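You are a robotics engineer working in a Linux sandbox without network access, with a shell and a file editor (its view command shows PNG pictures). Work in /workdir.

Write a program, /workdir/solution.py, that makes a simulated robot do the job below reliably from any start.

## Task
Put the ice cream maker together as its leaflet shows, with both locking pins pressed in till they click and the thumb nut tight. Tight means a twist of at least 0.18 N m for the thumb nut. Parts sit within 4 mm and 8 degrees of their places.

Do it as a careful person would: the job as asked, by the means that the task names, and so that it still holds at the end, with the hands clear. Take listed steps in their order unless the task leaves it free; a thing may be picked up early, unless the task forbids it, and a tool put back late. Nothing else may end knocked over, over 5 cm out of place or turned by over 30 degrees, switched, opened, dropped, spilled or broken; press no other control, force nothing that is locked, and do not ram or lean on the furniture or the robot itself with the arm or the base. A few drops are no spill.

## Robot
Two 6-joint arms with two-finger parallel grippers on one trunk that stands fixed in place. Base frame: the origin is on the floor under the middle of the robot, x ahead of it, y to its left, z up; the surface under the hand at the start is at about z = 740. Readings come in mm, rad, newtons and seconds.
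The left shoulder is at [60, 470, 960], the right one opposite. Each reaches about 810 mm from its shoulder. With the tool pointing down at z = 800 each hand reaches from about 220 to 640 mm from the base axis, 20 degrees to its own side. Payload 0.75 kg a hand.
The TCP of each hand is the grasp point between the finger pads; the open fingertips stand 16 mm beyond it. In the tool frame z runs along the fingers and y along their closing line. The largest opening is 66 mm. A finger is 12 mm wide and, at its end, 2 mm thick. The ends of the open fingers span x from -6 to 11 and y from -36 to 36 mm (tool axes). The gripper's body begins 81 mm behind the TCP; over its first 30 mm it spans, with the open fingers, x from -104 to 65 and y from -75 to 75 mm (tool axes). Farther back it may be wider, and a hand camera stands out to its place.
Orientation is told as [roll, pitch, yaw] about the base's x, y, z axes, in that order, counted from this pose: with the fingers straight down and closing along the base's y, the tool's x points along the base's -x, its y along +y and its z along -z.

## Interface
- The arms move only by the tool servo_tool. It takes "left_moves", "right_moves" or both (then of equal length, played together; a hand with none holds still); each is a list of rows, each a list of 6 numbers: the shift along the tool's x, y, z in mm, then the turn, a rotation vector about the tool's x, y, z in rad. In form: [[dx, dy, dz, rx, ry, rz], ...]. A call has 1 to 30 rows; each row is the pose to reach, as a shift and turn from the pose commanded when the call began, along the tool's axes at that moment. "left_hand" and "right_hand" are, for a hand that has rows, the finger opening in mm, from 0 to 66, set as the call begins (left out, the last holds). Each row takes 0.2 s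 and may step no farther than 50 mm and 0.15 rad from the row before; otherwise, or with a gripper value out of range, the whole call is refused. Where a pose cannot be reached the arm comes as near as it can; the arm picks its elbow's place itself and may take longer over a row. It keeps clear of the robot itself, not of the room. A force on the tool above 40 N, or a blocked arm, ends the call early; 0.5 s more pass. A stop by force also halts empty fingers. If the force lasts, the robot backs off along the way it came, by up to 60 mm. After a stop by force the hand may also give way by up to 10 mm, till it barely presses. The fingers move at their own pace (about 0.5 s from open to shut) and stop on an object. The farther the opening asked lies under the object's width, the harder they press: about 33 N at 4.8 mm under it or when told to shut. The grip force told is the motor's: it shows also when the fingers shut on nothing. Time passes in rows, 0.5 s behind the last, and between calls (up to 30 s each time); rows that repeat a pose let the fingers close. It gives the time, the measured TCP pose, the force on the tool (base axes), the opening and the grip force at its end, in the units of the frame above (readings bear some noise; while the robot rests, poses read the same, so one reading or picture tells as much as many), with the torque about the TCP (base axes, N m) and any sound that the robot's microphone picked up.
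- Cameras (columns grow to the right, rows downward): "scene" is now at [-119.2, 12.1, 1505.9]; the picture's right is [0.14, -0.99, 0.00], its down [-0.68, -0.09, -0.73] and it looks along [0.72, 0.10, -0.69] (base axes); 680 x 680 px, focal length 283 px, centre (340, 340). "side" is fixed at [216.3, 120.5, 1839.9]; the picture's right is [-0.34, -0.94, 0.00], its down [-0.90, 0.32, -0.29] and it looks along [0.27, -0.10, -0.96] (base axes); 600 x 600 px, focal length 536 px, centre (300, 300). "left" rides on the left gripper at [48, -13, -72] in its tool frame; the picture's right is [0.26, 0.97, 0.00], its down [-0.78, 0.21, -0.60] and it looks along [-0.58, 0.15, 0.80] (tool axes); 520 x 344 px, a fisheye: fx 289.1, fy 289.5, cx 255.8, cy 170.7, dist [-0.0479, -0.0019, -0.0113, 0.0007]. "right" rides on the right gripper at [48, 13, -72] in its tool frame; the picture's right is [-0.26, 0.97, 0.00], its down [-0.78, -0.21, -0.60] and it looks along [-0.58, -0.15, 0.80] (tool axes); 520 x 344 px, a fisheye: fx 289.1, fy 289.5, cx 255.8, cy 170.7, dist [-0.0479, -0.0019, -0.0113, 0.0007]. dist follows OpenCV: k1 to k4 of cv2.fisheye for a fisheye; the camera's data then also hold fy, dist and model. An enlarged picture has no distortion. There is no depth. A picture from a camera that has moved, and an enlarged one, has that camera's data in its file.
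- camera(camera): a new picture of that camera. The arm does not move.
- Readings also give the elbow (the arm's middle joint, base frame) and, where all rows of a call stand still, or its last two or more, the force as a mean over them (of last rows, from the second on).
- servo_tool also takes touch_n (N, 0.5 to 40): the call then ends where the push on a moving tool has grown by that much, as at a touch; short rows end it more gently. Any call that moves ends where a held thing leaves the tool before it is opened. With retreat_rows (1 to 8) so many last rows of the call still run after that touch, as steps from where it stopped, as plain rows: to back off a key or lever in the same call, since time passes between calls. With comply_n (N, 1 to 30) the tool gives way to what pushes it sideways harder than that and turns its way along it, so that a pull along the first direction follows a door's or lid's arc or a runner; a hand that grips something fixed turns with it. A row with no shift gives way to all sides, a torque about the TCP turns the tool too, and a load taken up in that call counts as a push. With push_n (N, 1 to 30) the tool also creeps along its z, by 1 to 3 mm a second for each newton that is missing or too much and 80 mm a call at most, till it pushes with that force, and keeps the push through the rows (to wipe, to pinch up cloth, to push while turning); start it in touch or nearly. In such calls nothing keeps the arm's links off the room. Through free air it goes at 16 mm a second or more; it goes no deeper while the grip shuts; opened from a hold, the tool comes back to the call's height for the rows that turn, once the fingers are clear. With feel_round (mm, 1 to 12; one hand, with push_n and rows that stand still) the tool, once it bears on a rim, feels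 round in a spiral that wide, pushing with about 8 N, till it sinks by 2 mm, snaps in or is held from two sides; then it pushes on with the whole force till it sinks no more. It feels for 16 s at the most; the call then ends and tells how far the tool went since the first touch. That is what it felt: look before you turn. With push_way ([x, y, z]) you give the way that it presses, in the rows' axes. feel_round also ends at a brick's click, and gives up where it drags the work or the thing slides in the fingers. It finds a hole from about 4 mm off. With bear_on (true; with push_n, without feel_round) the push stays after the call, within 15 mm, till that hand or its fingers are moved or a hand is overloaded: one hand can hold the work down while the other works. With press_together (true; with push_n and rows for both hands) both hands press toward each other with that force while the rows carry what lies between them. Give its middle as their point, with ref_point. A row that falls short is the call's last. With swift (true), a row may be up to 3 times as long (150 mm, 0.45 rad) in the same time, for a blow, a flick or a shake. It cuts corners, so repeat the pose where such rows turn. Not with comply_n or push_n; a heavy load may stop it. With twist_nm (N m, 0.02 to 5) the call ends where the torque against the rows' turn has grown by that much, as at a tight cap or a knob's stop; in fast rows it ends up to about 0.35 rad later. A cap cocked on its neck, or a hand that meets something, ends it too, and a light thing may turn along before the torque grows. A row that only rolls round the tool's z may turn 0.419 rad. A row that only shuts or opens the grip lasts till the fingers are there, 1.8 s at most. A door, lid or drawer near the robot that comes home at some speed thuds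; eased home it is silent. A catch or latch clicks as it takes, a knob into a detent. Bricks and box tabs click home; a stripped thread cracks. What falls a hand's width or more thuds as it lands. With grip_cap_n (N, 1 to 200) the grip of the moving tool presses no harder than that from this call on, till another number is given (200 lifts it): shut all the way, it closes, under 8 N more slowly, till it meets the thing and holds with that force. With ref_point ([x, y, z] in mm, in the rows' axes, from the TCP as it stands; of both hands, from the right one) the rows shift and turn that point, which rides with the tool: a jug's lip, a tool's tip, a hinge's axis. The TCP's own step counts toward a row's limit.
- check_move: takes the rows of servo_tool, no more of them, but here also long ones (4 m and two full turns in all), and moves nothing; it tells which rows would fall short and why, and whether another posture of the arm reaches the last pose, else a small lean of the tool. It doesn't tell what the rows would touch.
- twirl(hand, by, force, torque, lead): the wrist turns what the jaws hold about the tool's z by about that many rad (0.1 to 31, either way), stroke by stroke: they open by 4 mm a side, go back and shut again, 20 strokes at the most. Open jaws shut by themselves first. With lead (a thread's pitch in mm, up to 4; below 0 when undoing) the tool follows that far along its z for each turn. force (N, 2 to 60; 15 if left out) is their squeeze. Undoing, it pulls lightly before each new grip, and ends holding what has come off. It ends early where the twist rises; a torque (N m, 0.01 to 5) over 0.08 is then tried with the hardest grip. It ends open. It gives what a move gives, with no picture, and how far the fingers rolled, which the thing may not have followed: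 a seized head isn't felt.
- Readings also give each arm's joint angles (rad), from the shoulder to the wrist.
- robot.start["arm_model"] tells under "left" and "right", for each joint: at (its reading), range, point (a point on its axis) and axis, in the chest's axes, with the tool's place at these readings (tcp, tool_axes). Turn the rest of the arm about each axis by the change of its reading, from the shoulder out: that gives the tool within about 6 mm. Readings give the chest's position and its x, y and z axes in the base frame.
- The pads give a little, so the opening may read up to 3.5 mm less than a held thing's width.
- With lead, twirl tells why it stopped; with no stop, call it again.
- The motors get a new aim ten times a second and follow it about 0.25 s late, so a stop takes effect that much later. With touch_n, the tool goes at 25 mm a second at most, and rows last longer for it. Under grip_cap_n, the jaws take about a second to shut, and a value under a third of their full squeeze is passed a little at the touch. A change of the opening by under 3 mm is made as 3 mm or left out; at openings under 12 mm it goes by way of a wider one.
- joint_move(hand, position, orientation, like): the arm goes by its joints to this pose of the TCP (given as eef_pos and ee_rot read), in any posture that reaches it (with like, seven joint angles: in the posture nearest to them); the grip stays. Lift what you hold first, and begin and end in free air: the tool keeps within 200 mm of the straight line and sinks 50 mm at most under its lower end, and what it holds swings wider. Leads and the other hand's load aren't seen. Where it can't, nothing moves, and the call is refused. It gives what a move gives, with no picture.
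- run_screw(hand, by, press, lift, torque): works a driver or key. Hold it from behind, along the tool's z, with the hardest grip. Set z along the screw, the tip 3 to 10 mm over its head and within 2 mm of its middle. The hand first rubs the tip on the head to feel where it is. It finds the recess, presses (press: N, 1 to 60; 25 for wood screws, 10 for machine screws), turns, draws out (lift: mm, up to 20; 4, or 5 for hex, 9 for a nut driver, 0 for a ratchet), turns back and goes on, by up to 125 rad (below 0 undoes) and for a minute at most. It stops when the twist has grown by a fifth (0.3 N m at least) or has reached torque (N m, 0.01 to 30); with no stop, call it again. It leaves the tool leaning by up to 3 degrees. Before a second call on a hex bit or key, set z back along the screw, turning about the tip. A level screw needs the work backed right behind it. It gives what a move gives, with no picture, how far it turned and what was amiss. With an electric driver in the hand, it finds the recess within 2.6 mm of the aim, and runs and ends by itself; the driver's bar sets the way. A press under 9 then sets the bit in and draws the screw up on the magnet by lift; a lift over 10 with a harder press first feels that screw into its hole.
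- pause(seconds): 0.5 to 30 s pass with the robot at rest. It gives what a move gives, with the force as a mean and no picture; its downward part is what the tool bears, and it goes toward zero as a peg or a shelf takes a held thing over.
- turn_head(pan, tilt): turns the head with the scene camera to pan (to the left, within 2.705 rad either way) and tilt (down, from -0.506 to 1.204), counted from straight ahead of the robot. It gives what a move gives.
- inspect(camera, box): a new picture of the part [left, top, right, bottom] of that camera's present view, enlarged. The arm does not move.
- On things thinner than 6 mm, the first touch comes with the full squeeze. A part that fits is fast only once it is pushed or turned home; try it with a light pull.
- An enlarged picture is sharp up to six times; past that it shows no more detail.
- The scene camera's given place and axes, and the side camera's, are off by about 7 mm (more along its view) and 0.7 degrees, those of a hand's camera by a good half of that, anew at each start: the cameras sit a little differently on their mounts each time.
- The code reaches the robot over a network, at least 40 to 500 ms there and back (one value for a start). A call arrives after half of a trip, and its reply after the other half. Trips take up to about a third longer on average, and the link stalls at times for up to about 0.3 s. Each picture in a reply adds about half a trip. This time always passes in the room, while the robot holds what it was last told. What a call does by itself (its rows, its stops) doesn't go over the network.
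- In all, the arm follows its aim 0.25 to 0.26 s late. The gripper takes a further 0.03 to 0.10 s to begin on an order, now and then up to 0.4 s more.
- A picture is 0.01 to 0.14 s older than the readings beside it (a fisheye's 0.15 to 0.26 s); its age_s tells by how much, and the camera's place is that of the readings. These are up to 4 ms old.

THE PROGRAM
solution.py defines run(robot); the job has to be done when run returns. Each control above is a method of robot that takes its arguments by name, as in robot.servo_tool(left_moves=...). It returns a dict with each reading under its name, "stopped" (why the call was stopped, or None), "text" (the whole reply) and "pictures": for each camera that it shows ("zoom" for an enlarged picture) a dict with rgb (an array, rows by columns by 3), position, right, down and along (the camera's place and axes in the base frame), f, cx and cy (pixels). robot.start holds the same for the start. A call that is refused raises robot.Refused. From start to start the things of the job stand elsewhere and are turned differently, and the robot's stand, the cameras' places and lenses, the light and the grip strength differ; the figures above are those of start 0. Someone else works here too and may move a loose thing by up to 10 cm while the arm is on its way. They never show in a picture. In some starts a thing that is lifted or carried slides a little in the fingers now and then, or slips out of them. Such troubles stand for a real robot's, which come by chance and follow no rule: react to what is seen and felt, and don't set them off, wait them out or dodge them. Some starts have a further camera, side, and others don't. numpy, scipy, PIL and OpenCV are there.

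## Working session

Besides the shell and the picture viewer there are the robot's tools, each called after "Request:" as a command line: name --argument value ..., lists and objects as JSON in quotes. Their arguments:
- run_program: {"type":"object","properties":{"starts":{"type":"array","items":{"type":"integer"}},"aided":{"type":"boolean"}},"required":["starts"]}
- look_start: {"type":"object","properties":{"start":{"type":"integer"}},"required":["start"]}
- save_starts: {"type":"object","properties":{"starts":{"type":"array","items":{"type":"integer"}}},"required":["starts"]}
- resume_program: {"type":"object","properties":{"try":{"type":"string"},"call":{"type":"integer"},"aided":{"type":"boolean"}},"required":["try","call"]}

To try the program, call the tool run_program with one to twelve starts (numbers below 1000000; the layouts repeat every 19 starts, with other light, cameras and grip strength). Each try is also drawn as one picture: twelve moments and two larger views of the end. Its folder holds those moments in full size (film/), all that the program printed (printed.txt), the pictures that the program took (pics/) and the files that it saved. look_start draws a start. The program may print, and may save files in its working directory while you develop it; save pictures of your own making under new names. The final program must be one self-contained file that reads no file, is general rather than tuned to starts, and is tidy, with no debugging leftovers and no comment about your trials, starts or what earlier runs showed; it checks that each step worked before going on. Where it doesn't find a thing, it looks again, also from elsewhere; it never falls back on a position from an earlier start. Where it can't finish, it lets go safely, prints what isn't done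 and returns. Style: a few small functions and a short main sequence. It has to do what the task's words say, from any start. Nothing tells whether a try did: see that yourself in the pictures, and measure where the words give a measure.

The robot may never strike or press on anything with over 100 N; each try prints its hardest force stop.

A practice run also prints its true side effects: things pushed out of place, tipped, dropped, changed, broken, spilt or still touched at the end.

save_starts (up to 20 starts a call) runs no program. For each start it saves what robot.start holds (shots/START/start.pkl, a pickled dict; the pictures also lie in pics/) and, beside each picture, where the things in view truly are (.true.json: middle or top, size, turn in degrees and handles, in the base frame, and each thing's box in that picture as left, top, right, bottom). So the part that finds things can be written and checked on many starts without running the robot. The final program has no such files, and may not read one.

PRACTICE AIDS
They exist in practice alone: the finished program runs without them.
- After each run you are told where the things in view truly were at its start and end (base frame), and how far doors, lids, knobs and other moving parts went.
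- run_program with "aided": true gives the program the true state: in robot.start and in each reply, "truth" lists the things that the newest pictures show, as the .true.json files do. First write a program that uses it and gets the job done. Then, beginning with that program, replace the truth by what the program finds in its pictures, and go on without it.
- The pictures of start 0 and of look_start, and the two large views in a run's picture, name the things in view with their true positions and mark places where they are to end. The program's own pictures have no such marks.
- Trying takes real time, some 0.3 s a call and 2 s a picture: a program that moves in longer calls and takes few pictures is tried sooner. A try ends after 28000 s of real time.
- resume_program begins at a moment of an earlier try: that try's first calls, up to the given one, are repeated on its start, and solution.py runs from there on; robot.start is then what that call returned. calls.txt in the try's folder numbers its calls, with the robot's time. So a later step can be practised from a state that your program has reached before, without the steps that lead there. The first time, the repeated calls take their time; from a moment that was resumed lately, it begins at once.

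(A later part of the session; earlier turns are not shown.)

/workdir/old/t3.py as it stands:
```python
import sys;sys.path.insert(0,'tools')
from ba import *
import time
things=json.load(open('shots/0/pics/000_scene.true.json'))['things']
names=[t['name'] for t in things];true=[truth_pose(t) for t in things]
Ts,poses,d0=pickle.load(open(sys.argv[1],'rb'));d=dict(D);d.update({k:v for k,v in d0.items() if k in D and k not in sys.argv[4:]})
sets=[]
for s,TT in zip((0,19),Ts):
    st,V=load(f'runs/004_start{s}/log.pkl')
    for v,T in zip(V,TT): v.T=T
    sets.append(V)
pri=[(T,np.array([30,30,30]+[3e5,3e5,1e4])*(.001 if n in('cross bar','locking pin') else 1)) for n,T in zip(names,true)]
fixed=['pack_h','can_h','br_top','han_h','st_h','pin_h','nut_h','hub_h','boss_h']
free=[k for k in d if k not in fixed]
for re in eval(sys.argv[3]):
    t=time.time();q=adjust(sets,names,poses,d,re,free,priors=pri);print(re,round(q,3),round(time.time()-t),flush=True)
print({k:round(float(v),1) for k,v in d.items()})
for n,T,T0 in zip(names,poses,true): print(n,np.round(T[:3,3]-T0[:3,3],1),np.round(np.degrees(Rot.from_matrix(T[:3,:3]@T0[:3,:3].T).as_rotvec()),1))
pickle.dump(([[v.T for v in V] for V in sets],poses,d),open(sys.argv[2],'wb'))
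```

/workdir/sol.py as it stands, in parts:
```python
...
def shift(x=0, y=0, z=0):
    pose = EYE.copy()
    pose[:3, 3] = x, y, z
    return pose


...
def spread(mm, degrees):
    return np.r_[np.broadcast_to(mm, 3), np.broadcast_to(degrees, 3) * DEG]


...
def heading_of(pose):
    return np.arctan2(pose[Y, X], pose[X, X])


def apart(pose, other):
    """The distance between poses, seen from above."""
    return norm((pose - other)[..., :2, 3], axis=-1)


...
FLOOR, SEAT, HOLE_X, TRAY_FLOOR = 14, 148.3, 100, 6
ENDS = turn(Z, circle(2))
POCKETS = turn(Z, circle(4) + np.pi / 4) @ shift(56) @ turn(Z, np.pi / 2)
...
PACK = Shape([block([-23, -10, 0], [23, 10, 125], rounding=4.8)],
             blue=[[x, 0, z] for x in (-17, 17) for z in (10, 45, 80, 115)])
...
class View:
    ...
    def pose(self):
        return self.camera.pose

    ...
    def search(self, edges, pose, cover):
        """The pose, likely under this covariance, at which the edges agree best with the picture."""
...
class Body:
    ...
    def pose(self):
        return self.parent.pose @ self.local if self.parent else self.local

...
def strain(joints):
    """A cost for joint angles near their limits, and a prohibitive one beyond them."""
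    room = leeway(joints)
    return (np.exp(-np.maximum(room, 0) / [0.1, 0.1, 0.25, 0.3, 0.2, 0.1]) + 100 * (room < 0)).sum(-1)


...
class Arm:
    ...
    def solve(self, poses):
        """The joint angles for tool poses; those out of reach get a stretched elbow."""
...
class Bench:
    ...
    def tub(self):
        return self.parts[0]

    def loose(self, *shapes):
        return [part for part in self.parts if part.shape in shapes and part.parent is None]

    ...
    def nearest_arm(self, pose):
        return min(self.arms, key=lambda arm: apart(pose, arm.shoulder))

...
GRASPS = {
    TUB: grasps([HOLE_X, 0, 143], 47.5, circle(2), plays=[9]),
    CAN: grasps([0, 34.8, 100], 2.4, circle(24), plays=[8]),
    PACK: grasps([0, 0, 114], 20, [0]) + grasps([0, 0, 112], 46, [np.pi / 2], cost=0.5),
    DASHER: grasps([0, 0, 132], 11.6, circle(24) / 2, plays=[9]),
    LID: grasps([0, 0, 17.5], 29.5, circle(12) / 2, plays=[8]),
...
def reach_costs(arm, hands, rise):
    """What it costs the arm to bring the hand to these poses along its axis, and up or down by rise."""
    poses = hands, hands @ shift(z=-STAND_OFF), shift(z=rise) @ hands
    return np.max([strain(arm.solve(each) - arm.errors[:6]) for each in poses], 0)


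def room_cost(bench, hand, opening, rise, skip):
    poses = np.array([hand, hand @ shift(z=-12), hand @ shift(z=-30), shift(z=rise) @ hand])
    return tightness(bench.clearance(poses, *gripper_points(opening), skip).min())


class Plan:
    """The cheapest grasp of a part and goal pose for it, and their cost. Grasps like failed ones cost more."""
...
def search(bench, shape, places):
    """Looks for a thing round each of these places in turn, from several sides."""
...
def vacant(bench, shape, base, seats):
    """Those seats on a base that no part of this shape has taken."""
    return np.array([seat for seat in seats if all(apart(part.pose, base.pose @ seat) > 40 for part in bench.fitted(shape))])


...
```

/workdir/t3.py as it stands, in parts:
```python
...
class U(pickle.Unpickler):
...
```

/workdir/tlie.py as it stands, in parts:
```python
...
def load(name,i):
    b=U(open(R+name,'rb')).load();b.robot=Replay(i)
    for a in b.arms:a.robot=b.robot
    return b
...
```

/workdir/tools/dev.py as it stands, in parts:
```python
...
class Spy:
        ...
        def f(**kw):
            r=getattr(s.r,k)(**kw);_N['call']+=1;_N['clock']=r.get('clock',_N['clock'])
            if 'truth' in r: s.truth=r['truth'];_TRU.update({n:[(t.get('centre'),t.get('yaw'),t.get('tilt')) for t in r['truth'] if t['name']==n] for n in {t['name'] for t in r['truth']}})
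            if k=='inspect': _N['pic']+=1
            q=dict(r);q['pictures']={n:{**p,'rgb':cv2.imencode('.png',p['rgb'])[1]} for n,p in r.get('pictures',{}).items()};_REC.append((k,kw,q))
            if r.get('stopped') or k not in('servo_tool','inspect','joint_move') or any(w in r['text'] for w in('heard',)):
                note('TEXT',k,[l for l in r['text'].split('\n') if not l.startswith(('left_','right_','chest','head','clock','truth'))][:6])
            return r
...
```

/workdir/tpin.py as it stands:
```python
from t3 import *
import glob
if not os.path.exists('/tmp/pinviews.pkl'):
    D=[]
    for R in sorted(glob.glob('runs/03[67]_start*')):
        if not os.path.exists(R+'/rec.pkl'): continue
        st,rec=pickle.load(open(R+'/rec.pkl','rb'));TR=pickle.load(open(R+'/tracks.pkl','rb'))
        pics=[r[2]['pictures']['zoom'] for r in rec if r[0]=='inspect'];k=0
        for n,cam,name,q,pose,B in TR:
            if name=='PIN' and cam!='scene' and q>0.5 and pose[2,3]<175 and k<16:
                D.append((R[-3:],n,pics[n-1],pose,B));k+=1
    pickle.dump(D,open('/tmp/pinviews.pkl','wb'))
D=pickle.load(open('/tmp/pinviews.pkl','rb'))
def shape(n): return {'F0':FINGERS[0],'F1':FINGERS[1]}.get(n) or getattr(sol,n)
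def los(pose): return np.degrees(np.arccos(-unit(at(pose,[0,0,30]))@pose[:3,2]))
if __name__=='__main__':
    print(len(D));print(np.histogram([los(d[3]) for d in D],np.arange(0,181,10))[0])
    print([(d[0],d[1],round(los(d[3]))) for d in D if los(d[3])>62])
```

```bash
cd /workdir; ls runs/037_start204/ck_*; cat t3.py | head -30; grep -E "plan|PUT|Trouble|CHECKPOINT" runs/037_start204/log.txt | head -60
```

```text
runs/037_start204/ck_0_31.pkl
runs/037_start204/ck_1_88.pkl
runs/037_start204/ck_2_116.pkl
runs/037_start204/ck_3_143.pkl
runs/037_start204/ck_4_1072.pkl
runs/037_start204/ck_4_1202.pkl
runs/037_start204/ck_4_1331.pkl
runs/037_start204/ck_4_170.pkl
runs/037_start204/ck_4_298.pkl
runs/037_start204/ck_4_427.pkl
runs/037_start204/ck_4_555.pkl
runs/037_start204/ck_4_683.pkl
runs/037_start204/ck_4_811.pkl
runs/037_start204/ck_4_941.pkl
runs/037_start204/ck_trouble_1066.pkl
runs/037_start204/ck_trouble_1196.pkl
runs/037_start204/ck_trouble_1325.pkl
runs/037_start204/ck_trouble_1454.pkl
runs/037_start204/ck_trouble_292.pkl
runs/037_start204/ck_trouble_421.pkl
runs/037_start204/ck_trouble_549.pkl
runs/037_start204/ck_trouble_677.pkl
runs/037_start204/ck_trouble_805.pkl
runs/037_start204/ck_trouble_935.pkl
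import sys,pickle,os,json
sys.path[:0]=['/workdir']
from sol import *
np.set_printoptions(precision=2,suppress=True,linewidth=200)
import sol
class U(pickle.Unpickler):
    def persistent_load(s,k): return None if k=='robot' else getattr(sol,k[6:]) if k.startswith('class ') else {'F0':FINGERS[0],'F1':FINGERS[1]}.get(k) or getattr(sol,k)
if __name__=='__main__':
  b=U(open('runs/015_start41/ck_pin.pkl','rb')).load()
  for p in b.parts: print(p.name,p.pose[:3,3],np.degrees(np.arctan2(p.pose[1,0],p.pose[0,0])))
  st,rec=pickle.load(open('runs/018_start41/rec.pkl','rb'))
  print([(k,v) for r in rec for k,v in r[2].items() if 'snap' in str(v) and k!='text'])
  for s in range(19):
    T=json.load(open('shots/%d/pics/000_scene.true.json'%s))['things']
    print(s,[(t['centre'][:2],t['yaw']) for t in T if t['name'] in('ice cream tub','hand crank','dasher')])
[31 113 564] CHECKPOINT 0_31 call 31
[31 113 568] plan left tub [453. -15. 740.] cost 0.43 w 47.50 65.50 pitch 8 q [-0.8  0.6  1.2 -0.1  1.2  0.7] [-0.8  0.5  1.5 -0.1  1.1  0.6] 0.2s
[31 113 568] plan right tub [453. -15. 740.] cost 0.51 w 47.50 65.50 pitch 8 q [ 0.7  0.7  1.1  0.1  1.3 -1.1] [ 0.8  0.5  1.3  0.1  1.2 -1. ] 0.2s
[44 158 681] plan right can [ 466. -242.  746.] cost 1.19 w 2.40 18.40 pitch 16 q [ 0.6  0.4  1.7 -0.3  1.1  1.9] [ 0.9  0.7  1.1 -0.2  1.1  0.7] 1.0s
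[88 242 989] CHECKPOINT 1_88 call 88
[88 242 991] plan left ice pack [414. 290. 747.] cost 2.14 w 46 62 pitch 0 q [-0.5  0.3  1.8  0.   1.   1. ] [-1.   0.7  1.1  0.   1.3 -0.5] 1.9s
[88 242 993] plan left ice pack [476. 278. 746.] cost 2.21 w 20 36 pitch 0 q [-0.4  0.5  1.6  0.   1.1 -2. ] [-1.   0.7  1.1  0.   1.3 -2. ] 2.3s
[88 242 995] plan left ice pack [516. 223. 746.] cost 2.12 w 46 62 pitch 0 q [-0.5  0.7  1.2 -0.   1.3 -2.1] [-1.   0.7  1.1  0.   1.3 -0.5] 1.8s
[88 242 996] plan left ice pack [515. 163. 746.] cost 1.96 w 46 62 pitch 32 q [-0.4  0.6  1.4 -0.6  1.   1.5] [-1.   0.8  1.1  0.4  0.8 -0.7] 1.6s
[116 310 1228] CHECKPOINT 2_116 call 116
[116 310 1229] plan left ice pack [414. 290. 747.] cost 2.15 w 46 62 pitch 0 q [-0.5  0.3  1.8  0.   1.   1. ] [-1.   0.7  1.1  0.   1.3 -0.5] 1.1s
[116 310 1230] plan left ice pack [476. 278. 746.] cost 2.21 w 20 36 pitch 0 q [-0.4  0.5  1.6  0.   1.1 -2. ] [-1.   0.7  1.1  0.   1.3 -2. ] 1.3s
[116 310 1231] plan left ice pack [516. 222. 746.] cost 2.13 w 46 62 pitch 0 q [-0.5  0.7  1.2 -0.   1.3 -2.1] [-1.   0.7  1.1  0.   1.3 -0.5] 0.9s
[143 372 1492] CHECKPOINT 3_143 call 143
[143 372 1494] plan left ice pack [414. 289. 747.] cost 2.74 w 20 36 pitch 16 q [-0.5  0.2  2.   0.2  0.7 -0.8] [-0.9  0.6  1.3  0.1  1.  -0.4] 1.6s
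[143 372 1496] plan left ice pack [476. 278. 746.] cost 2.78 w 20 36 pitch 16 q [-0.3  0.4  1.7 -0.3  1.   1.4] [-0.9  0.6  1.3  0.1  1.  -0.4] 2.1s
[170 427 1756] CHECKPOINT 4_170 call 170
[170 427 1757] plan left ice pack [476. 278. 746.] cost 10.06 w 20 36 pitch 24 q [-0.3  0.4  1.7 -0.5  1.   1.6] [-1.1  0.8  1.1  0.3  1.  -0.7] 1.3s
[170 427 1757] plan left ice pack [476. 278. 746.] cost 0.38 w 20 36 pitch 0 q [-0.4  0.5  1.6  0.   1.1 -2. ] [-0.6  0.5  1.5  0.   1.1 -2.2] 0.1s
[178 450 1839] PUT ASIDE ice pack
[191 472 1940] plan left ice pack [430. 193. 746.] cost 10.19 w 20 36 pitch 24 q [-0.5  0.4  1.8 -0.5  0.9  1.4] [-1.1  0.8  1.1  0.3  1.  -0.7] 1.1s
[191 472 1940] plan left ice pack [430. 193. 746.] cost 0.37 w 20 36 pitch 0 q [-0.6  0.5  1.5  0.   1.1 -2.2] [-0.6  0.5  1.5  0.   1.1 -2.2] 0.1s
[198 488 2000] PUT ASIDE ice pack
[212 512 2104] plan left ice pack [431. 193. 746.] cost 10.20 w 20 36 pitch 24 q [-0.5  0.4  1.8 -0.5  0.9  1.4] [-1.1  0.8  1.1  0.3  1.  -0.7] 1.4s
[212 512 2104] plan left ice pack [431. 193. 746.] cost 0.37 w 20 36 pitch 0 q [-0.6  0.5  1.5  0.   1.1 -2.2] [-0.6  0.5  1.5  0.   1.1 -2.2] 0.1s
[219 527 2159] PUT ASIDE ice pack
[232 549 2255] plan left ice pack [431. 193. 746.] cost 10.26 w 20 36 pitch 24 q [-0.5  0.4  1.8 -0.5  0.9  1.4] [-1.1  0.8  1.1  0.3  1.  -0.7] 1.1s
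[232 549 2255] plan left ice pack [431. 193. 746.] cost 0.37 w 20 36 pitch 0 q [-0.6  0.5  1.5  0.   1.1 -2.2] [-0.6  0.5  1.5  0.   1.1 -2.2] 0.1s
[239 564 2308] PUT ASIDE ice pack
[252 586 2396] plan left ice pack [430. 194. 746.] cost 10.22 w 20 36 pitch 24 q [-0.5  0.4  1.8 -0.5  0.9  1.4] [-1.1  0.8  1.1  0.3  1.  -0.7] 1.0s
[252 586 2396] plan left ice pack [430. 194. 746.] cost 0.37 w 20 36 pitch 0 q [-0.6  0.5  1.5  0.   1.1 -2.2] [-0.6  0.5  1.5  0.   1.1 -2.2] 0.1s
[259 601 2445] PUT ASIDE ice pack
[272 623 2522] plan left ice pack [431. 194. 746.] cost 10.22 w 20 36 pitch 24 q [-0.5  0.4  1.8 -0.5  0.9  1.4] [-1.1  0.8  1.1  0.3  1.  -0.7] 0.6s
[272 623 2522] plan left ice pack [431. 194. 746.] cost 0.37 w 20 36 pitch 0 q [-0.6  0.5  1.5  0.   1.1 -2.2] [-0.6  0.5  1.5  0.   1.1 -2.2] 0.0s
[279 636 2568] PUT ASIDE ice pack
[292 659 2647] Trouble: the ice pack could not be taken
[292 659 2647] CHECKPOINT trouble_292 call 292
[298 666 2672] CHECKPOINT 4_298 call 298
[298 666 2673] plan left ice pack [430. 194. 746.] cost 10.07 w 20 36 pitch 24 q [-0.5  0.4  1.8 -0.5  0.9  1.4] [-1.1  0.8  1.1  0.3  1.  -0.7] 0.9s
[298 666 2673] plan left ice pack [430. 194. 746.] cost 0.37 w 20 36 pitch 0 q [-0.6  0.5  1.5  0.   1.1 -2.2] [-0.6  0.5  1.6  0.   1.1 -2.2] 0.1s
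[306 686 2734] PUT ASIDE ice pack
[319 708 2818] plan left ice pack [428. 194. 746.] cost 10.06 w 20 36 pitch 24 q [-0.5  0.4  1.8 -0.5  0.9  1.4] [-1.1  0.8  1.1  0.3  1.  -0.7] 0.9s
[319 708 2818] plan left ice pack [428. 194. 746.] cost 0.37 w 20 36 pitch 0 q [-0.6  0.5  1.6  0.   1.1 -2.2] [-0.6  0.5  1.6  0.   1.1 -2.2] 0.1s
[327 723 2866] PUT ASIDE ice pack
[339 744 2944] plan left ice pack [429. 194. 746.] cost 10.09 w 20 36 pitch 24 q [-0.5  0.4  1.8 -0.5  0.9  1.4] [-1.1  0.8  1.1  0.3  1.  -0.7] 0.8s
[339 744 2944] plan left ice pack [429. 194. 746.] cost 0.37 w 20 36 pitch 0 q [-0.6  0.5  1.6  0.   1.1 -2.2] [-0.6  0.5  1.5  0.   1.1 -2.2] 0.0s
[346 758 2988] PUT ASIDE ice pack
[359 780 3066] plan left ice pack [430. 194. 746.] cost 10.11 w 20 36 pitch 24 q [-0.5  0.4  1.8 -0.5  0.9  1.4] [-1.1  0.8  1.1  0.3  1.  -0.7] 0.9s
[359 780 3066] plan left ice pack [430. 194. 746.] cost 0.37 w 20 36 pitch 0 q [-0.6  0.5  1.5  0.   1.1 -2.2] [-0.6  0.5  1.5  0.   1.1 -2.2] 0.1s
[366 794 3111] PUT ASIDE ice pack
[380 818 3189] plan left ice pack [430. 194. 746.] cost 10.09 w 20 36 pitch 24 q [-0.5  0.4  1.8 -0.5  0.9  1.4] [-1.1  0.8  1.1  0.3  1.  -0.7] 0.8s
[380 818 3189] plan left ice pack [430. 194. 746.] cost 0.37 w 20 36 pitch 0 q [-0.6  0.5  1.5  0.   1.1 -2.2] [-0.6  0.5  1.5  0.   1.1 -2.2] 0.1s
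[388 832 3232] PUT ASIDE ice pack
[401 855 3299] plan left ice pack [430. 194. 746.] cost 10.12 w 20 36 pitch 24 q [-0.5  0.4  1.8 -0.5  0.9  1.4] [-1.1  0.8  1.1  0.3  1.  -0.7] 0.5s
[401 855 3299] plan left ice pack [430. 194. 746.] cost 0.37 w 20 36 pitch 0 q [-0.6  0.5  1.5  0.   1.1 -2.2] [-0.6  0.5  1.5  0.   1.1 -2.2] 0.0s
[408 868 3336] PUT ASIDE ice pack
[421 890 3399] Trouble: the ice pack could not be taken
[421 890 3399] CHECKPOINT trouble_421 call 421
[427 897 3419] CHECKPOINT 4_427 call 427
[427 897 3420] plan left ice pack [429. 194. 746.] cost 10.08 w 20 36 pitch 24 q [-0.5  0.4  1.8 -0.5  0.9  1.4] [-1.1  0.8  1.1  0.3  1.  -0.7] 0.8s
```

```bash
cd /workdir; cat tpin2.py; cat /tmp/pinstat.py; cat /tmp/pinstat2.py; cat /tmp/pinpics.py
```

```text
from tpin import *
import time
cv2.setNumThreads(1)
sel=[d for d in D if los(d[3])<62][::3]+[d for d in D if los(d[3])>=62][::2]
V=[(View({**d[2],'rgb':cv2.imdecode(d[2]['rgb'],1)},None),d[3],[(shape(a),c) for a,c in d[4]]) for d in sel]
names='tip_r tip_z shank_r zb R zs rt zt'.split();p=np.array([3,1,4,26.1,10.4,39,7.7,42.])
def make(p): return Shape([tube(p[0],0,p[1],lines='b'),tube(p[2],p[1],p[3],lines='bv'),tube(p[4],p[3],p[5],lines='bsv'),tube(p[6],p[5],p[7],lines='t')])
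def groups(E,p):
    z=E[:,2];r=norm(E[:,:2],axis=1);vert=abs(E[:,5])>0.9
    return np.select([vert&(E[:,12]<6),vert,z<0.1,z<5,z<30,z<p[7]-0.1],[2,4,0,1,3,5],6)
def resid(v,S,pose,B,reach):
    E=v.visible_edges(S,pose,B,400);pts,tan,_=outline(E,pose)
    nor=unit(v.directions(pts,tan))[:,::-1]*[-1,1];off,found=v.nearest_edges(v.pixels(pts)[0],nor,reach)
    return E,pts,nor,off,found
def dpoints(E,g):
    "how the local edge points move with each parameter"
    J=np.zeros((len(E),3,8));rad=unit(E[:,:3]*[1,1,0]);up=np.array([0,0,1.])
    for k,(ir,iz) in {0:(0,None),1:(2,1),3:(4,3),5:(4,5),6:(6,7)}.items():
        J[g==k,:,ir]=rad[g==k]
        if iz: J[g==k,:,iz]=up
    return J
poses=[x[1] for x in V]
for it,reach in enumerate((7,7,5,5,4,3,2,2,1.5,1.5)):
    S=make(p);H=np.diag(1/np.array([.5,1,.5,.5,.3,.5,.5,.01])**2);b=np.zeros(8);loc=[];stat=[[] for _ in range(7)]
    for (v,_,B),pose in zip(V,poses):
        E,pts,nor,off,found=resid(v,S,pose,B,reach);g=groups(E,p)
        pull=np.c_[nor,-(nor*pts[:,:2]).sum(1)/pts[:,2]]*v.focus/pts[:,2:]
        A=np.c_[pull,np.cross(pts,pull)]@adjoint(pose);J=dpoints(E,g)
        lp=at(inv(pose),pts)
        for k,ir in((2,2),(4,4)): J[g==k,:,ir]=unit(lp[g==k]*[1,1,0])
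        C=np.einsum('ni,nij->nj',pull@pose[:3,:3],J);w=found/(1+(off/reach)**2)**2*np.where(g<=1,3,1)
        Haa=A.T*w@A+np.diag(1/spread(2,5)**2);Hac=A.T*w@C;ba=A.T@(w*off)
        H+=C.T*w@C-Hac.T@np.linalg.solve(Haa,Hac);b+=C.T@(w*off)-Hac.T@np.linalg.solve(Haa,ba);loc.append((Haa,Hac,ba))
    dp=np.linalg.solve(H,b);p=p+dp
    poses=[pose@exp(np.linalg.solve(Haa,ba-Hac@dp)) for pose,(Haa,Hac,ba) in zip(poses,loc)]
    dl=np.array([los(a)-los(x[1]) for a,x in zip(poses,V)]);ob=np.array([los(x[1])<62 for x in V])
    print(reach,dict(zip(names,p.round(2).tolist())),'tilt change oblique %.2f +- %.2f side %.2f'%(dl[ob].mean(),dl[ob].std(),dl[~ob].mean()),flush=True)
import glob,re,sys
import numpy as np
rows=[]
for f in sorted(glob.glob('runs/03[3-9]_start*/log.txt')):
    s=int(re.search(r'start(\d+)',f).group(1));L=open(f).read().split('\n')
    cur=None
    for i,l in enumerate(L):
        if 'plan' in l and 'locking pin' in l and ' w 20.4' in l: plan=l
        if 'LOOK locking pin' in l and cur is None and re.search(r'hand \[',l):
            base=l[l.index('base'):l.index('hand')];cur=dict(base=base,n=0,seq='',first=None)
        if cur is not None:
            m=re.search(r'(SINK|RUB) locking pin \((\d+\.?\d*)[^)]*\) (\w+) (\[.*\])',l.replace('np.float64(','').replace('),',','))
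            if m and float(m.group(2))<14:
                cur['seq']+=m.group(1)[0].lower() if m.group(3)=='False' else m.group(1)[0]
                if cur['first'] is None: cur['first']=m.group(4)
                cur['last']=m.group(4)
            if 'SEATED locking' in l or 'Trouble:' in l:
                rows.append((s%19,s,cur['seq'],cur['first'],cur.get('last'),re.sub(' +',' ',cur['base'])[:24],re.sub(' +',' ',plan[plan.rindex('['):plan.rindex(']')+1]),re.search(r'pitch (\d+)',plan).group(1)));cur=None
for r in sorted(rows,key=lambda r:r[:2]):
    if r[2]: print(r[0],r[1],r[2].ljust(10),re.sub(' +',' ',r[3])[:17].ljust(17),re.sub(' +',' ',r[4])[:17].ljust(17) if len(r[2])>1 else ' '*17,r[5][5:17],r[6],r[7])
import glob,re,sys
import numpy as np
rows=[]
for f in sorted(glob.glob('runs/03[3-9]_start*/log.txt')):
    s=int(re.search(r'start(\d+)',f).group(1));L=open(f).read().split('\n')
    cur=None
    for i,l in enumerate(L):
        if 'plan' in l and 'locking pin' in l and ' w 20.4' in l: plan=l
        if 'LOOK locking pin' in l and cur is None and re.search(r'hand \[',l):
            base=l[l.index('base'):l.index('hand')];cur=dict(base=base,n=0,seq='',first=None)
        if cur is not None:
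            m=re.search(r'(SINK|RUB) locking pin \((\d+\.?\d*)[^)]*\) (\w+) (\[.*\])',l.replace('np.float64(','').replace('),',','))
            if m and float(m.group(2))>14:
                cur['seq']+=m.group(1)[0].lower() if m.group(3)=='False' else m.group(1)[0]
                if cur['first'] is None: cur['first']=m.group(4)
                cur['last']=m.group(4)
            if 'SEATED locking' in l or 'Trouble:' in l:
                rows.append((s%19,s,cur['seq'],cur['first'],cur.get('last'),re.sub(' +',' ',cur['base'])[:24],re.sub(' +',' ',plan[plan.rindex('['):plan.rindex(']')+1]),re.search(r'pitch (\d+)',plan).group(1)));cur=None
for r in sorted(rows,key=lambda r:r[:2]):
    if r[2]: print(r[0],r[1],r[2].ljust(10),re.sub(' +',' ',r[3])[:17].ljust(17),re.sub(' +',' ',r[4])[:17].ljust(17) if len(r[2])>1 else ' '*17,r[5][5:17],r[6],r[7])
import sys,pickle,cv2,numpy as np
sys.path.insert(0,'/workdir')
from t3 import *
out=[]
for a in sys.argv[1:]:
    s,n=a.split(':');n=int(n);R=[d for d in sorted(__import__('glob').glob('/workdir/runs/*_start'+s))][-1]
    st,rec=pickle.load(open(R+'/rec.pkl','rb'));TR=pickle.load(open(R+'/tracks.pkl','rb'))
    pics=[r[2]['pictures']['zoom'] for r in rec if r[0]=='inspect'];p=pics[n-1];p={**p,'rgb':cv2.imdecode(p['rgb'],1)}
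    v=View(p,None);t=[t for t in TR if t[0]==n and t[2]=='PIN'][-1];pose=t[4]
    c=v.pixels(at(pose,[0,0,22]))[0];h=26*v.focus/pose[2,3]*1.1;k=600/(2*h)
    M=np.array([[k,0,-k*(c[0]-h)],[0,k,-k*(c[1]-h)]]);im=cv2.warpAffine(p['rgb'],M,(600,600),flags=cv2.INTER_CUBIC);raw=im.copy()
    E=v.visible_edges(PIN,pose,[],400)
    for u in v.pixels(outline(E,pose)[0])[0]: cv2.circle(im,tuple(int(x*8) for x in M@np.r_[u,1]),9,(0,255,0),-1,cv2.LINE_AA,3)
    cv2.putText(im,a+' %.2f'%t[3],(3,15),0,0.5,(255,255,0));out.append(im)
while len(out)%2: out.append(out[0]*0)
cv2.imwrite('/tmp/a.png',np.vstack([np.hstack(out[i:i+2]) for i in range(0,len(out),2)])[...,::-1])
```

```bash
cd /workdir; cat > t15.py <<'E'
from t3 import *
b=U(open('runs/037_start204/ck_4_170.pkl','rb')).load()
for p in b.parts: print(p.name,p.pose[:3,3].round(),round(np.degrees(heading_of(p.pose))),p.parent.name if p.parent else None)
pockets = vacant(b, PACK, b.tub, shift(z=FLOOR) @ POCKETS)
goals=b.tub.pose@(pockets[:,None]@ENDS).reshape(-1,4,4)
part=b.loose(PACK)[0];arm=b.arms[0]
pl=Plan(b,arm,part,goals,135);print(pl.cost,pl.goal[:3,3])
put=pl.goal@pl.grasp.pose
print('reach',[ (strain(arm.solve(e)-arm.errors[:6]).round(2),arm.solve(e).round(2)) for e in (put,put@shift(z=-50),shift(z=135)@put)])
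print('room',room_cost(b,put,pl.grasp.width+8,135,part))
for g in GRASPS[PACK]:
  for G in goals:
    put=G@g.pose;r=reach_costs(arm,put,135)
    if r<20 and g.opening-g.width>10: print(g.width,round(np.degrees(np.arccos(-g.pose[2,2]))),arm.solve(put).round(1),round(float(r),1),round(room_cost(b,put,g.width+8,135,part),1))
E
python3 t15.py | head -70; python3 /tmp/pinstat2.py | tail -70
```

```text
tub [416.   7. 740.] 108 None
tray [431. 253. 740.] 0 None
cross bar [346. 253. 757.] -90 None
ice pack [442.  58. 754.] 152 tub
ice pack [476. 278. 746.] -89 None
ice pack [366.  34. 755.] 63 tub
ice pack [465. -22. 755.] 60 tub
thumb nut [295. 120. 745.] -165 None
locking pin [391. 332. 757.] -87 None
locking pin [612. 323. 740.] 173 None
tray [ 399. -302.  740.] -2 None
can [416.   6. 756.] -132 tub
lid [ 310. -387.  745.] -178 None
crank [ 385. -327.  746.] 171 None
dasher [ 587. -336.  740.] 99 None
10.058342698802562 [389.98 -42.77 753.83]
reach [(np.float64(0.13), array([-1.08,  0.76,  1.07,  0.28,  0.98, -0.72])), (np.float64(0.1), array([-1.1 ,  0.65,  1.12,  0.28,  1.05, -0.72])), (np.float64(0.51), array([-1.08,  0.73,  0.67,  0.23,  1.39, -0.6 ]))]
room 8.735261812400399
20 56 [-1.2  0.6  1.6  1.4  0.6 -1.8] 0.3 29.1
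20 56 [-1.2  0.6  1.6  1.5  0.6  1.3] 0.3 44.0
20 48 [-1.2  0.6  1.5  1.   0.6 -1.5] 0.2 12.4
20 48 [-1.2  0.6  1.5  1.1  0.6  1.6] 0.2 12.3
20 40 [-1.1  0.7  1.4  0.7  0.7 -1.1] 0.2 12.5
20 40 [-1.1  0.6  1.4  0.7  0.6  2. ] 0.2 12.2
20 32 [-1.1  0.7  1.2  0.5  0.8 -0.9] 0.2 9.1
20 32 [-1.1  0.7  1.3  0.5  0.8  2.2] 0.1 9.1
20 24 [-1.1  0.8  1.1  0.3  1.  -0.7] 0.5 8.7
20 24 [-1.1  0.7  1.1  0.3  1.   2.4] 0.4 8.7
20 24 [-1.1  0.7  1.1  0.3  1.   2.4] 0.4 8.7
20 24 [-1.1  0.8  1.1  0.3  1.  -0.7] 0.5 8.7
20 32 [-1.1  0.7  1.3  0.5  0.8  2.2] 0.1 9.1
20 32 [-1.1  0.7  1.2  0.5  0.8 -0.9] 0.2 9.1
20 40 [-1.1  0.6  1.4  0.7  0.6  2. ] 0.2 12.2
20 40 [-1.1  0.7  1.4  0.7  0.7 -1.1] 0.2 12.5
20 48 [-1.2  0.6  1.5  1.1  0.6  1.6] 0.2 12.3
20 48 [-1.2  0.6  1.5  1.   0.6 -1.5] 0.2 12.4
20 56 [-1.2  0.6  1.6  1.5  0.6  1.3] 0.3 44.0
20 56 [-1.2  0.6  1.6  1.4  0.6 -1.8] 0.3 29.1
46 56 [-0.7  0.9  1.1 -1.1  1.2  1.8] 0.2 69.9
46 56 [-0.7  0.9  1.1 -1.1  1.2 -1.3] 0.2 63.8
46 48 [-0.8  0.9  1.1 -0.9  1.1  1.7] 0.3 37.3
46 48 [-0.7  0.9  1.1 -0.9  1.1 -1.5] 0.3 44.6
46 40 [-0.8  0.9  1.  -0.7  1.2  1.5] 0.6 7.5
46 40 [-0.8  0.9  1.  -0.7  1.2 -1.6] 0.5 16.5
46 40 [-0.8  0.9  1.  -0.7  1.2 -1.6] 0.5 16.5
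46 40 [-0.8  0.9  1.  -0.7  1.2  1.5] 0.6 7.5
46 48 [-0.7  0.9  1.1 -0.9  1.1 -1.5] 0.3 44.6
46 48 [-0.8  0.9  1.1 -0.9  1.1  1.7] 0.3 37.3
46 56 [-0.7  0.9  1.1 -1.1  1.2 -1.3] 0.2 63.8
46 56 [-0.7  0.9  1.1 -1.1  1.2  1.8] 0.2 69.9
0 190 S          [ 0.7 -0.8 22. -0                   [ 0.9 -0.3 1 [-0.9 0.4 1.9 -1.3 1. -1. ] 60
0 190 S          [-0.8 -0.8 22.3 -                   [ 1.1 -0.8 1 [-0.9 0.4 1.9 -1.3 1. -0.9] 60
1 153 S          [-0. -0.1 21.6 -0                   [ 0.4 1. 147 [-0.6 0.8 1.4 -1.4 1.2 -1.1] 70
1 153 S          [-0.8 -0.1 21.4 -                   [ -0.6 0.3 1 [-1.6 0.6 1.5 1.1 1.3 1.1] 60
1 191 S          [ 0.7 0.1 20.4 0.                   [ 0.9 -0.8 1 [-1.1 0.5 1.5 -0.5 1. 1.3] 30
1 191 S          [-1.7 -0.5 20.8 -                   [ -0.6 -0.6  [-1.6 0.7 1.5 1.1 1.3 1.1] 60
2 154 S          [-0.1 0. 21.4 -0.                   [ -2.3 0.6 1 [-1.4 0.5 1.8 1.1 1.4 0.9] 60
2 154 S          [-1.1 -0.5 20.8 -                   [ 0.7 0.7 14 [-1.4 0.8 1.2 1.2 1. 1.4] 60
2 173 S          [-0. 0.1 21.4 0.                    [ -0. -0.4 1 [-0.5 0.5 1.9 -1.3 1.4 -0.8] 70
2 173 srsrsR     [-0.8 -0.9 26.5 - [-1.5 0.1 22.5 -0 [ 0.6 0.1 14 [-1.4 0.8 1.2 1.2 1. 1.4] 60
3 155 S          [ 0.3 -1.2 21.6 -                   [ -1.2 1.1 1 [-0.6 0.9 1.2 -1.5 1.3 2.1] 80
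3 155 S          [ 0.2 0.7 22.1 -0                   [ 0.3 0.2 14 [-0.6 0.8 1.2 -1.3 1.3 -1.1] 70
3 155 S          [ 0.4 0.3 20.7 0.                   [ 0.3 -0. 14 [-0.6 0.8 1.3 -1.3 1.2 -1.1] 70
3 155 S          [ 0.2 -0.9 21.5 -                   [ -0.2 -0.5  [-0.6 0.7 1.4 -1.4 1.2 -1.1] 70
3 155 S          [ 0.2 0.1 20.9 0.                   [ -0.6 -0.2  [-0.6 0.7 1.4 -1.4 1.2 -1.1] 70
3 193 S          [-0.8 0.4 19.7 0.                   [ 0.1 0.7 14 [-0.6 0.9 1.2 -1.3 1.4 -1.2] 70
3 193 S          [ 1.3 0.7 20.6 0.                   [ -1. -0.8 1 [-1.2 0.4 1.5 -0.3 1. -2.2] 20
4 175 S          [-0. 0.5 22.2 0.                    [ 1. 0.8 147 [-1.2 0.6 1.2 -0. 1.4 -2.1] 0
4 175 S          [ 0.5 0.6 20.5 -0                   [ 0.7 0.5 14 [-0.5 0.8 1.4 -1.4 1.2 -1.1] 70
5 157 srsrS      [ 0.4 -1. 27. -0. [ 0.1 0.1 21.8 -0 [ 0.9 -0.6 1 [-1.6 0.4 2. 1.2 1.2 0.9] 60
5 157 S          [-0. -0.2 18.8 -0                   [ -1.7 -0.9  [-1.6 0.4 1.9 1.1 1.3 0.9] 60
5 157 S          [-0.3 0.1 22.5 0.                   [ -0.8 -0.7  [-0.8 0.8 1.2 -1.2 1. -1.4] 60
5 157 sR         [ 1. -0.3 23.4 -0 [-0.4 0. 20.5 0.  [ -0.6 -0.6  [-0.7 0.9 1.1 -1.3 1.2 1.9] 70
5 195 srsR       [ 1.4 1. 27.8 0.4 [-1.1 0.6 21.7 -0 [ -1.8 0.6 1 [-1.6 0.4 2. 1.2 1.2 0.9] 60
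5 195 S          [ 0. 0.4 21.4 -0.                   [ 1.7 0.9 14 [-0.6 0.4 2.2 -1.5 1.2 -0.7] 70
5 195 S          [-0.3 0.3 21.4 0.                   [ 0.8 0.9 14 [-0.8 0.8 1.2 -1.2 1.1 -1.4] 60
6 158 S          [ 1.3 0.3 20.9 0.                   [ -0.6 0.2 1 [-1.7 0.5 1.8 1.4 1.2 -2.3] 70
6 158 S          [ 0.7 -0.9 17.1 -                   [ 0.2 0.4 14 [-0.6 0.9 1.2 -1.3 1.4 -1.1] 70
6 177 S          [-0.5 0.3 21.4 -0                   [ -0.6 0.8 1 [-0.6 0.9 1.2 -1.3 1.4 -1.1] 70
6 177 S          [ 0.1 0.5 21.6 0.                   [ -0.2 0.5 1 [-0.6 0.9 1.2 -1.3 1.4 -1.1] 70
6 196 srsR       [-0.5 0.6 27.4 0. [ 0.4 0.2 22.6 0. [ 0.3 -0.3 1 [-1.6 0.5 1.8 1.2 1.1 1. ] 60
6 196 S          [-0.5 -0. 21. 0.1                   [ 1.2 -0.3 1 [-0.6 0.8 1.2 -1.3 1.4 -1.1] 70
7 178 S          [-1.4 0. 22.7 -0.                   [ 0. -0.4 14 [-1.4 0.5 1.8 1.2 1.5 -2.3] 70
7 178 S          [ 0. -0.4 21.9 -0                   [ 0.3 0.5 14 [-1.4 0.8 1.2 1.2 1.1 1.4] 60
8 179 S          [-0.4 0.6 22. 0.3                   [ -1.1 -0.8  [-0.6 0.5 1.8 -1.2 1.2 -1. ] 60
8 179 S          [ 0. 0.4 19.2 0.3                   [ -0.5 0.6 1 [-1.4 0.8 1.3 1.5 1. -2. ] 70
9 161 S          [-0.2 -0.4 19. 0.                   [ -0.2 -0.7  [-0.5 0.7 1.6 -1.2 1.5 -0.9] 70
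9 161 S          [-2.6 0.2 20.7 -0                   [ 0.1 -0.7 1 [-1.4 0.7 1.4 1.3 0.8 1.3] 60
9 180 S          [-0.7 -0.3 20.8 0                   [ -0.1 0.6 1 [-0.5 0.7 1.9 -1.7 1.5 2.6] 90
9 180 srS        [ 0.9 -0.7 27.7 - [ 2. 0.4 22.7 -0. [ -0.5 0.5 1 [-1.4 0.8 1.2 1.2 1. 1.4] 60
9 199 S          [ 0.7 0.1 22.4 0.                   [ 2.3 0.3 14 [-0.5 0.6 1.7 -1.3 1.4 -0.8] 70
9 199 S          [ 1.8 -0.3 22.4 0                   [ 0.6 0.5 14 [-1.4 0.7 1.4 1.3 0.8 1.3] 60
10 162 S          [-0.3 0.2 21.8 -0                   [ -0.2 0.6 1 [-0.5 0.7 1.5 -1.4 1.3 -1. ] 70
10 162 S          [-0.1 0. 19.6 0.                    [ -0.6 1. 14 [-1.6 0.6 1.5 1.3 1. 1.2] 60
10 200 S          [ 0.5 -0.5 19.7 -                   [ 1.4 -0.8 1 [-0.5 0.6 1.7 -1.5 1.1 -0.9] 70
10 200 S          [ 0.9 0.2 20.3 0.                   [ 0.6 -0.8 1 [-1.6 0.6 1.6 1.3 1. 1.2] 60
11 182 S          [-1.1 0.3 22.6 0.                   [ -0.6 -0.6  [-0.6 0.5 1.9 -1.3 1.3 -0.7] 70
11 182 S          [-0.1 0.5 22.7 -0                   [ 0.7 -0.3 1 [-1.4 1. 0.9 1.3 1.3 -1.8] 70
12 164 S          [-0.5 -0.5 21.4 -                   [ -0.4 0.3 1 [-0.6 0.9 1.2 -1.3 1.4 -1.1] 70
12 164 S          [-1.5 -0.8 19.2 -                   [ -1.1 0.4 1 [-1.6 0.5 1.7 1.2 1.2 1.1] 60
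12 202 S          [-0.4 0. 22.6 0.                    [ -0.5 0.6 1 [-0.5 0.8 1.4 -1.3 1.3 -1.1] 70
12 202 S          [-0.5 -0.6 18.8 -                   [ -0.3 -0.2  [-1.1 0.4 1.6 -0.3 1. -2. ] 20
13 165 S          [-0.3 0.1 22.1 -0                   [ -0.5 0.5 1 [-0.6 0.8 1.3 -1.4 1.1 2. ] 70
13 165 S          [-0.1 -0.4 20.1 0                   [ -1.1 -0.1  [-1.6 0.5 1.7 1.1 1.3 1. ] 60
13 203 S          [ 0.7 -1.4 20.5 -                   [ 2.1 0.9 14 [-0.6 0.9 1.2 -1.3 1.3 -1.2] 70
13 203 S          [-0.2 1.6 20.4 0.                   [ 0.4 0.2 14 [-1.6 0.5 1.8 1.2 1.2 1. ] 60
14 166 S          [-0.1 0.1 21.9 -0                   [ -1.3 0.1 1 [-0.4 0.6 1.8 -1.4 1.3 -0.9] 70
14 166 sR         [-0. 1.1 27.3 0.8 [-2.8 0.3 18.6 0. [ 0.4 0.5 14 [-1.2 0.9 0.9 1.1 0.9 1.6] 60
14 166 sR         [ 2.1 2. 27.1 0.8 [-2.9 -0.3 22. 0. [ -0.8 0.6 1 [-1.2 0.9 0.9 1.1 0.9 1.6] 60
14 166 srsrsR     [ 1. 1.2 26.1 0.8 [-1.7 3.2 21.8 -0 [ 1.7 0.1 14 [-1.2 0.9 0.9 1.1 0.9 1.6] 60
15 186 S          [ 0.7 0.1 21.4 0.                   [ -1.3 1. 14 [-0.5 0.5 1.9 -1.3 1.4 -0.8] 70
15 186 srsR       [ 0.9 -0.8 25.4 - [-0.6 1.5 21.1 -0 [ 1.1 0.8 14 [-1.4 0.7 1.3 1.3 0.9 1.4] 60
16 187 S          [-0.6 -0.4 22.4 0                   [ -1.3 0.5 1 [-0.6 0.9 1.2 -1.5 1.4 -1.1] 80
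16 187 S          [ 0.8 -0.5 18.1 0                   [ 0.8 -0.1 1 [-0.7 0.7 1.3 -1.2 1.1 -1.3] 60
17 188 sR         [-0.6 -1.2 24.7 - [ 0.8 -0.2 20.8 - [ 0.8 1. 147 [-0.5 0.9 1.4 -1.7 1.4 2.3] 90
17 188 S          [ 0.6 -1. 21.5 -0                   [ -0.7 0.2 1 [-1.6 0.6 1.6 1.2 1.1 1.1] 60
17 207 S          [ 0.1 -0. 21.4 -0                   [ 0.6 0.6 14 [-0.5 0.8 1.5 -1.8 1.4 2.3] 90
17 207 S          [ 0.1 -0.4 21. 0.                   [ -0.9 0.2 1 [-1.6 0.6 1.6 1.2 1.1 1.1] 60
18 189 S          [ 1.1 -0.6 22.4 -                   [ -0.9 0.6 1 [-1.6 0.5 1.6 1.1 1.3 1. ] 60
18 189 S          [ 0.4 -0.6 21.9 -                   [ -0.1 0.3 1 [-0.6 0.7 1.4 -1.3 1. -1.2] 60
```

```bash
cd /workdir; cat > t16.py <<'E'
from t3 import *
import glob,re
def seq(f,mode):
    b=U(open(f,'rb')).load();out=[]
    for k in range(4):
        pockets = vacant(b, PACK, b.tub, shift(z=FLOOR) @ POCKETS)
        if not b.loose(PACK): break
        if mode: pockets=pockets[[np.argmax(apart(b.tub.pose@pockets,b.arms[0].shoulder))]]
        goals=b.tub.pose@(pockets[:,None]@ENDS).reshape(-1,4,4)
        pl=min((Plan(b,b.nearest_arm(p.pose),p,goals,135) for p in b.loose(PACK)),key=lambda p:p.cost)
        out.append('%4.1f/%d/%2d'%(pl.cost,pl.grasp.width,round(np.degrees(np.arccos(-pl.grasp.pose[2,2])))));pl.part.put(pl.goal,b.tub,spread(1,1))
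    return ' '.join(out),b.tub.pose[:2,3].round()
seen=set()
for R in sorted(glob.glob('runs/03[67]_start*'))[::-1][int(sys.argv[1])::2]:
    s=int(re.search(r'start(\d+)',R).group(1));f=glob.glob(R+'/ck_1_*')
    if f:
        a,t=seq(f[0],0);print(s%19,s,t,a,' | ',seq(f[0],1)[0],flush=True)
E
(OMP_NUM_THREADS=1 python3 t16.py 0 > /tmp/o0.txt 2>&1 &  OMP_NUM_THREADS=1 python3 t16.py 1 > /tmp/o1.txt 2>&1; wait); cat /tmp/o0.txt /tmp/o1.txt | sort -n
```

```text
0 171 [312.  16.]  1.4/46/ 0  1.4/46/16  1.4/46/16  1.6/46/16  |   1.4/46/16  1.4/46/16  1.6/46/16  1.4/46/ 0
0 171 [313.  18.]  1.4/46/ 0  1.4/46/16  1.4/46/16  1.6/46/16  |   1.4/46/16  1.4/46/16  1.6/46/16  1.4/46/ 0
0 190 [311.  18.]  1.4/46/ 0  1.4/46/16  1.4/46/16  1.6/46/16  |   1.4/46/16  1.4/46/16  1.6/46/16  1.4/46/ 0
1 191 [330.  -7.]  1.4/46/ 0  1.6/46/24  1.6/46/ 0  1.7/46/24  |   1.6/46/24  1.7/46/24  1.7/46/ 0  1.7/46/ 0
2 173 [319.   4.]  1.4/46/ 0  1.4/46/24  1.5/46/ 0  1.7/46/24  |   1.4/46/24  1.6/46/24  1.5/46/ 0  1.6/46/ 0
3 193 [316.  -4.]  1.4/46/ 0  1.5/46/24  1.6/46/ 0  1.7/46/24  |   1.5/46/24  1.7/46/24  1.6/46/ 0  1.4/46/ 0
4 175 [331.  13.]  1.4/46/ 0  1.5/46/ 0  1.5/46/16  1.6/46/24  |   1.4/46/24  1.5/46/16  1.5/46/ 0  2.1/46/16
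5 195 [320.  42.]  1.2/46/16  1.3/46/ 0  1.3/46/ 0  1.3/46/16  |   1.2/46/16  1.2/46/16  1.3/46/ 0  1.5/46/ 0
6 177 [313.   5.]  1.5/46/ 0  1.5/46/24  2.4/46/32  9.2/20/24  |   1.5/46/24  1.5/46/16  2.9/46/24  6.6/20/24
6 196 [312.   7.]  1.4/46/ 0  1.5/46/16  2.0/46/24  7.4/20/24  |   1.5/46/24  1.5/46/16  2.6/46/24  5.4/20/16
7 178 [314.  36.]  1.2/46/16  1.3/46/ 0  1.3/46/ 8  1.3/46/16  |   1.3/46/16  1.2/46/16  1.3/46/ 8  1.4/46/ 0
8 179 [316.  -8.]  1.4/46/ 0  1.5/46/24  1.9/46/ 0  1.9/46/24  |   1.5/46/24  1.9/46/24  1.9/46/ 0  1.8/46/ 0
9 180 [323.  -7.]  1.3/46/ 0  1.5/46/24  2.3/46/24  2.4/46/ 8  |   1.5/46/24  2.2/46/16  2.3/46/16  1.4/46/ 0
9 199 [325.  -7.]  1.4/46/ 0  1.5/46/24  2.3/46/24  2.5/46/ 8  |   1.5/46/24  2.3/46/24  2.4/46/ 8  1.4/46/ 0
10 200 [318.  -8.]  1.5/46/ 0  1.5/46/24  1.9/46/ 0 10.3/20/32  |   1.5/46/24  1.8/46/24  1.9/46/ 0  8.0/20/32
11 182 [312.   8.]  1.4/46/ 0  1.4/46/ 0  1.5/46/24  1.6/46/24  |   1.5/46/24  1.5/46/24  1.4/46/ 0  1.4/46/ 0
12 202 [311.  14.]  1.3/46/ 0  1.4/46/16  1.4/46/ 0  1.5/46/16  |   1.4/46/16  1.4/46/16  1.5/46/ 0  1.9/46/ 8
13 203 [329.   6.]  1.3/46/ 0  1.5/46/24  1.7/46/16  2.0/46/ 0  |   1.5/46/24  1.9/46/16  1.9/46/ 8  1.4/46/ 0
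14 204 [415.   8.]  2.0/46/32  2.1/46/ 0  2.7/20/16  4.2/46/40  |   2.0/46/32  3.9/46/40  2.6/20/16  2.0/46/ 0
15 186 [319.  12.]  1.5/46/16  1.5/46/ 0  1.5/46/16  3.4/20/ 8  |   1.5/46/24  1.5/46/16  1.7/46/16  3.4/20/ 8
16 187 [316.  12.]  1.3/46/ 0  1.4/46/16  1.5/46/16  1.6/46/16  |   1.4/46/16  1.5/46/16  1.6/46/16  1.4/46/ 0
17 188 [326.  -4.]  1.4/46/ 0  1.6/46/ 0  1.6/46/24  1.7/46/24  |   1.6/46/24  1.6/46/24  1.6/46/ 0  1.9/46/ 8
17 207 [326.  -6.]  1.4/46/ 0  1.6/46/24  1.6/46/ 0  1.7/46/24  |   1.6/46/24  1.7/46/24  1.6/46/ 0  1.9/46/ 8
18 189 [312.  13.]  1.3/46/ 0  1.4/46/16  1.4/46/16  1.8/46/ 8  |   1.4/46/16  1.4/46/16  1.5/46/ 0  1.7/46/ 0
```

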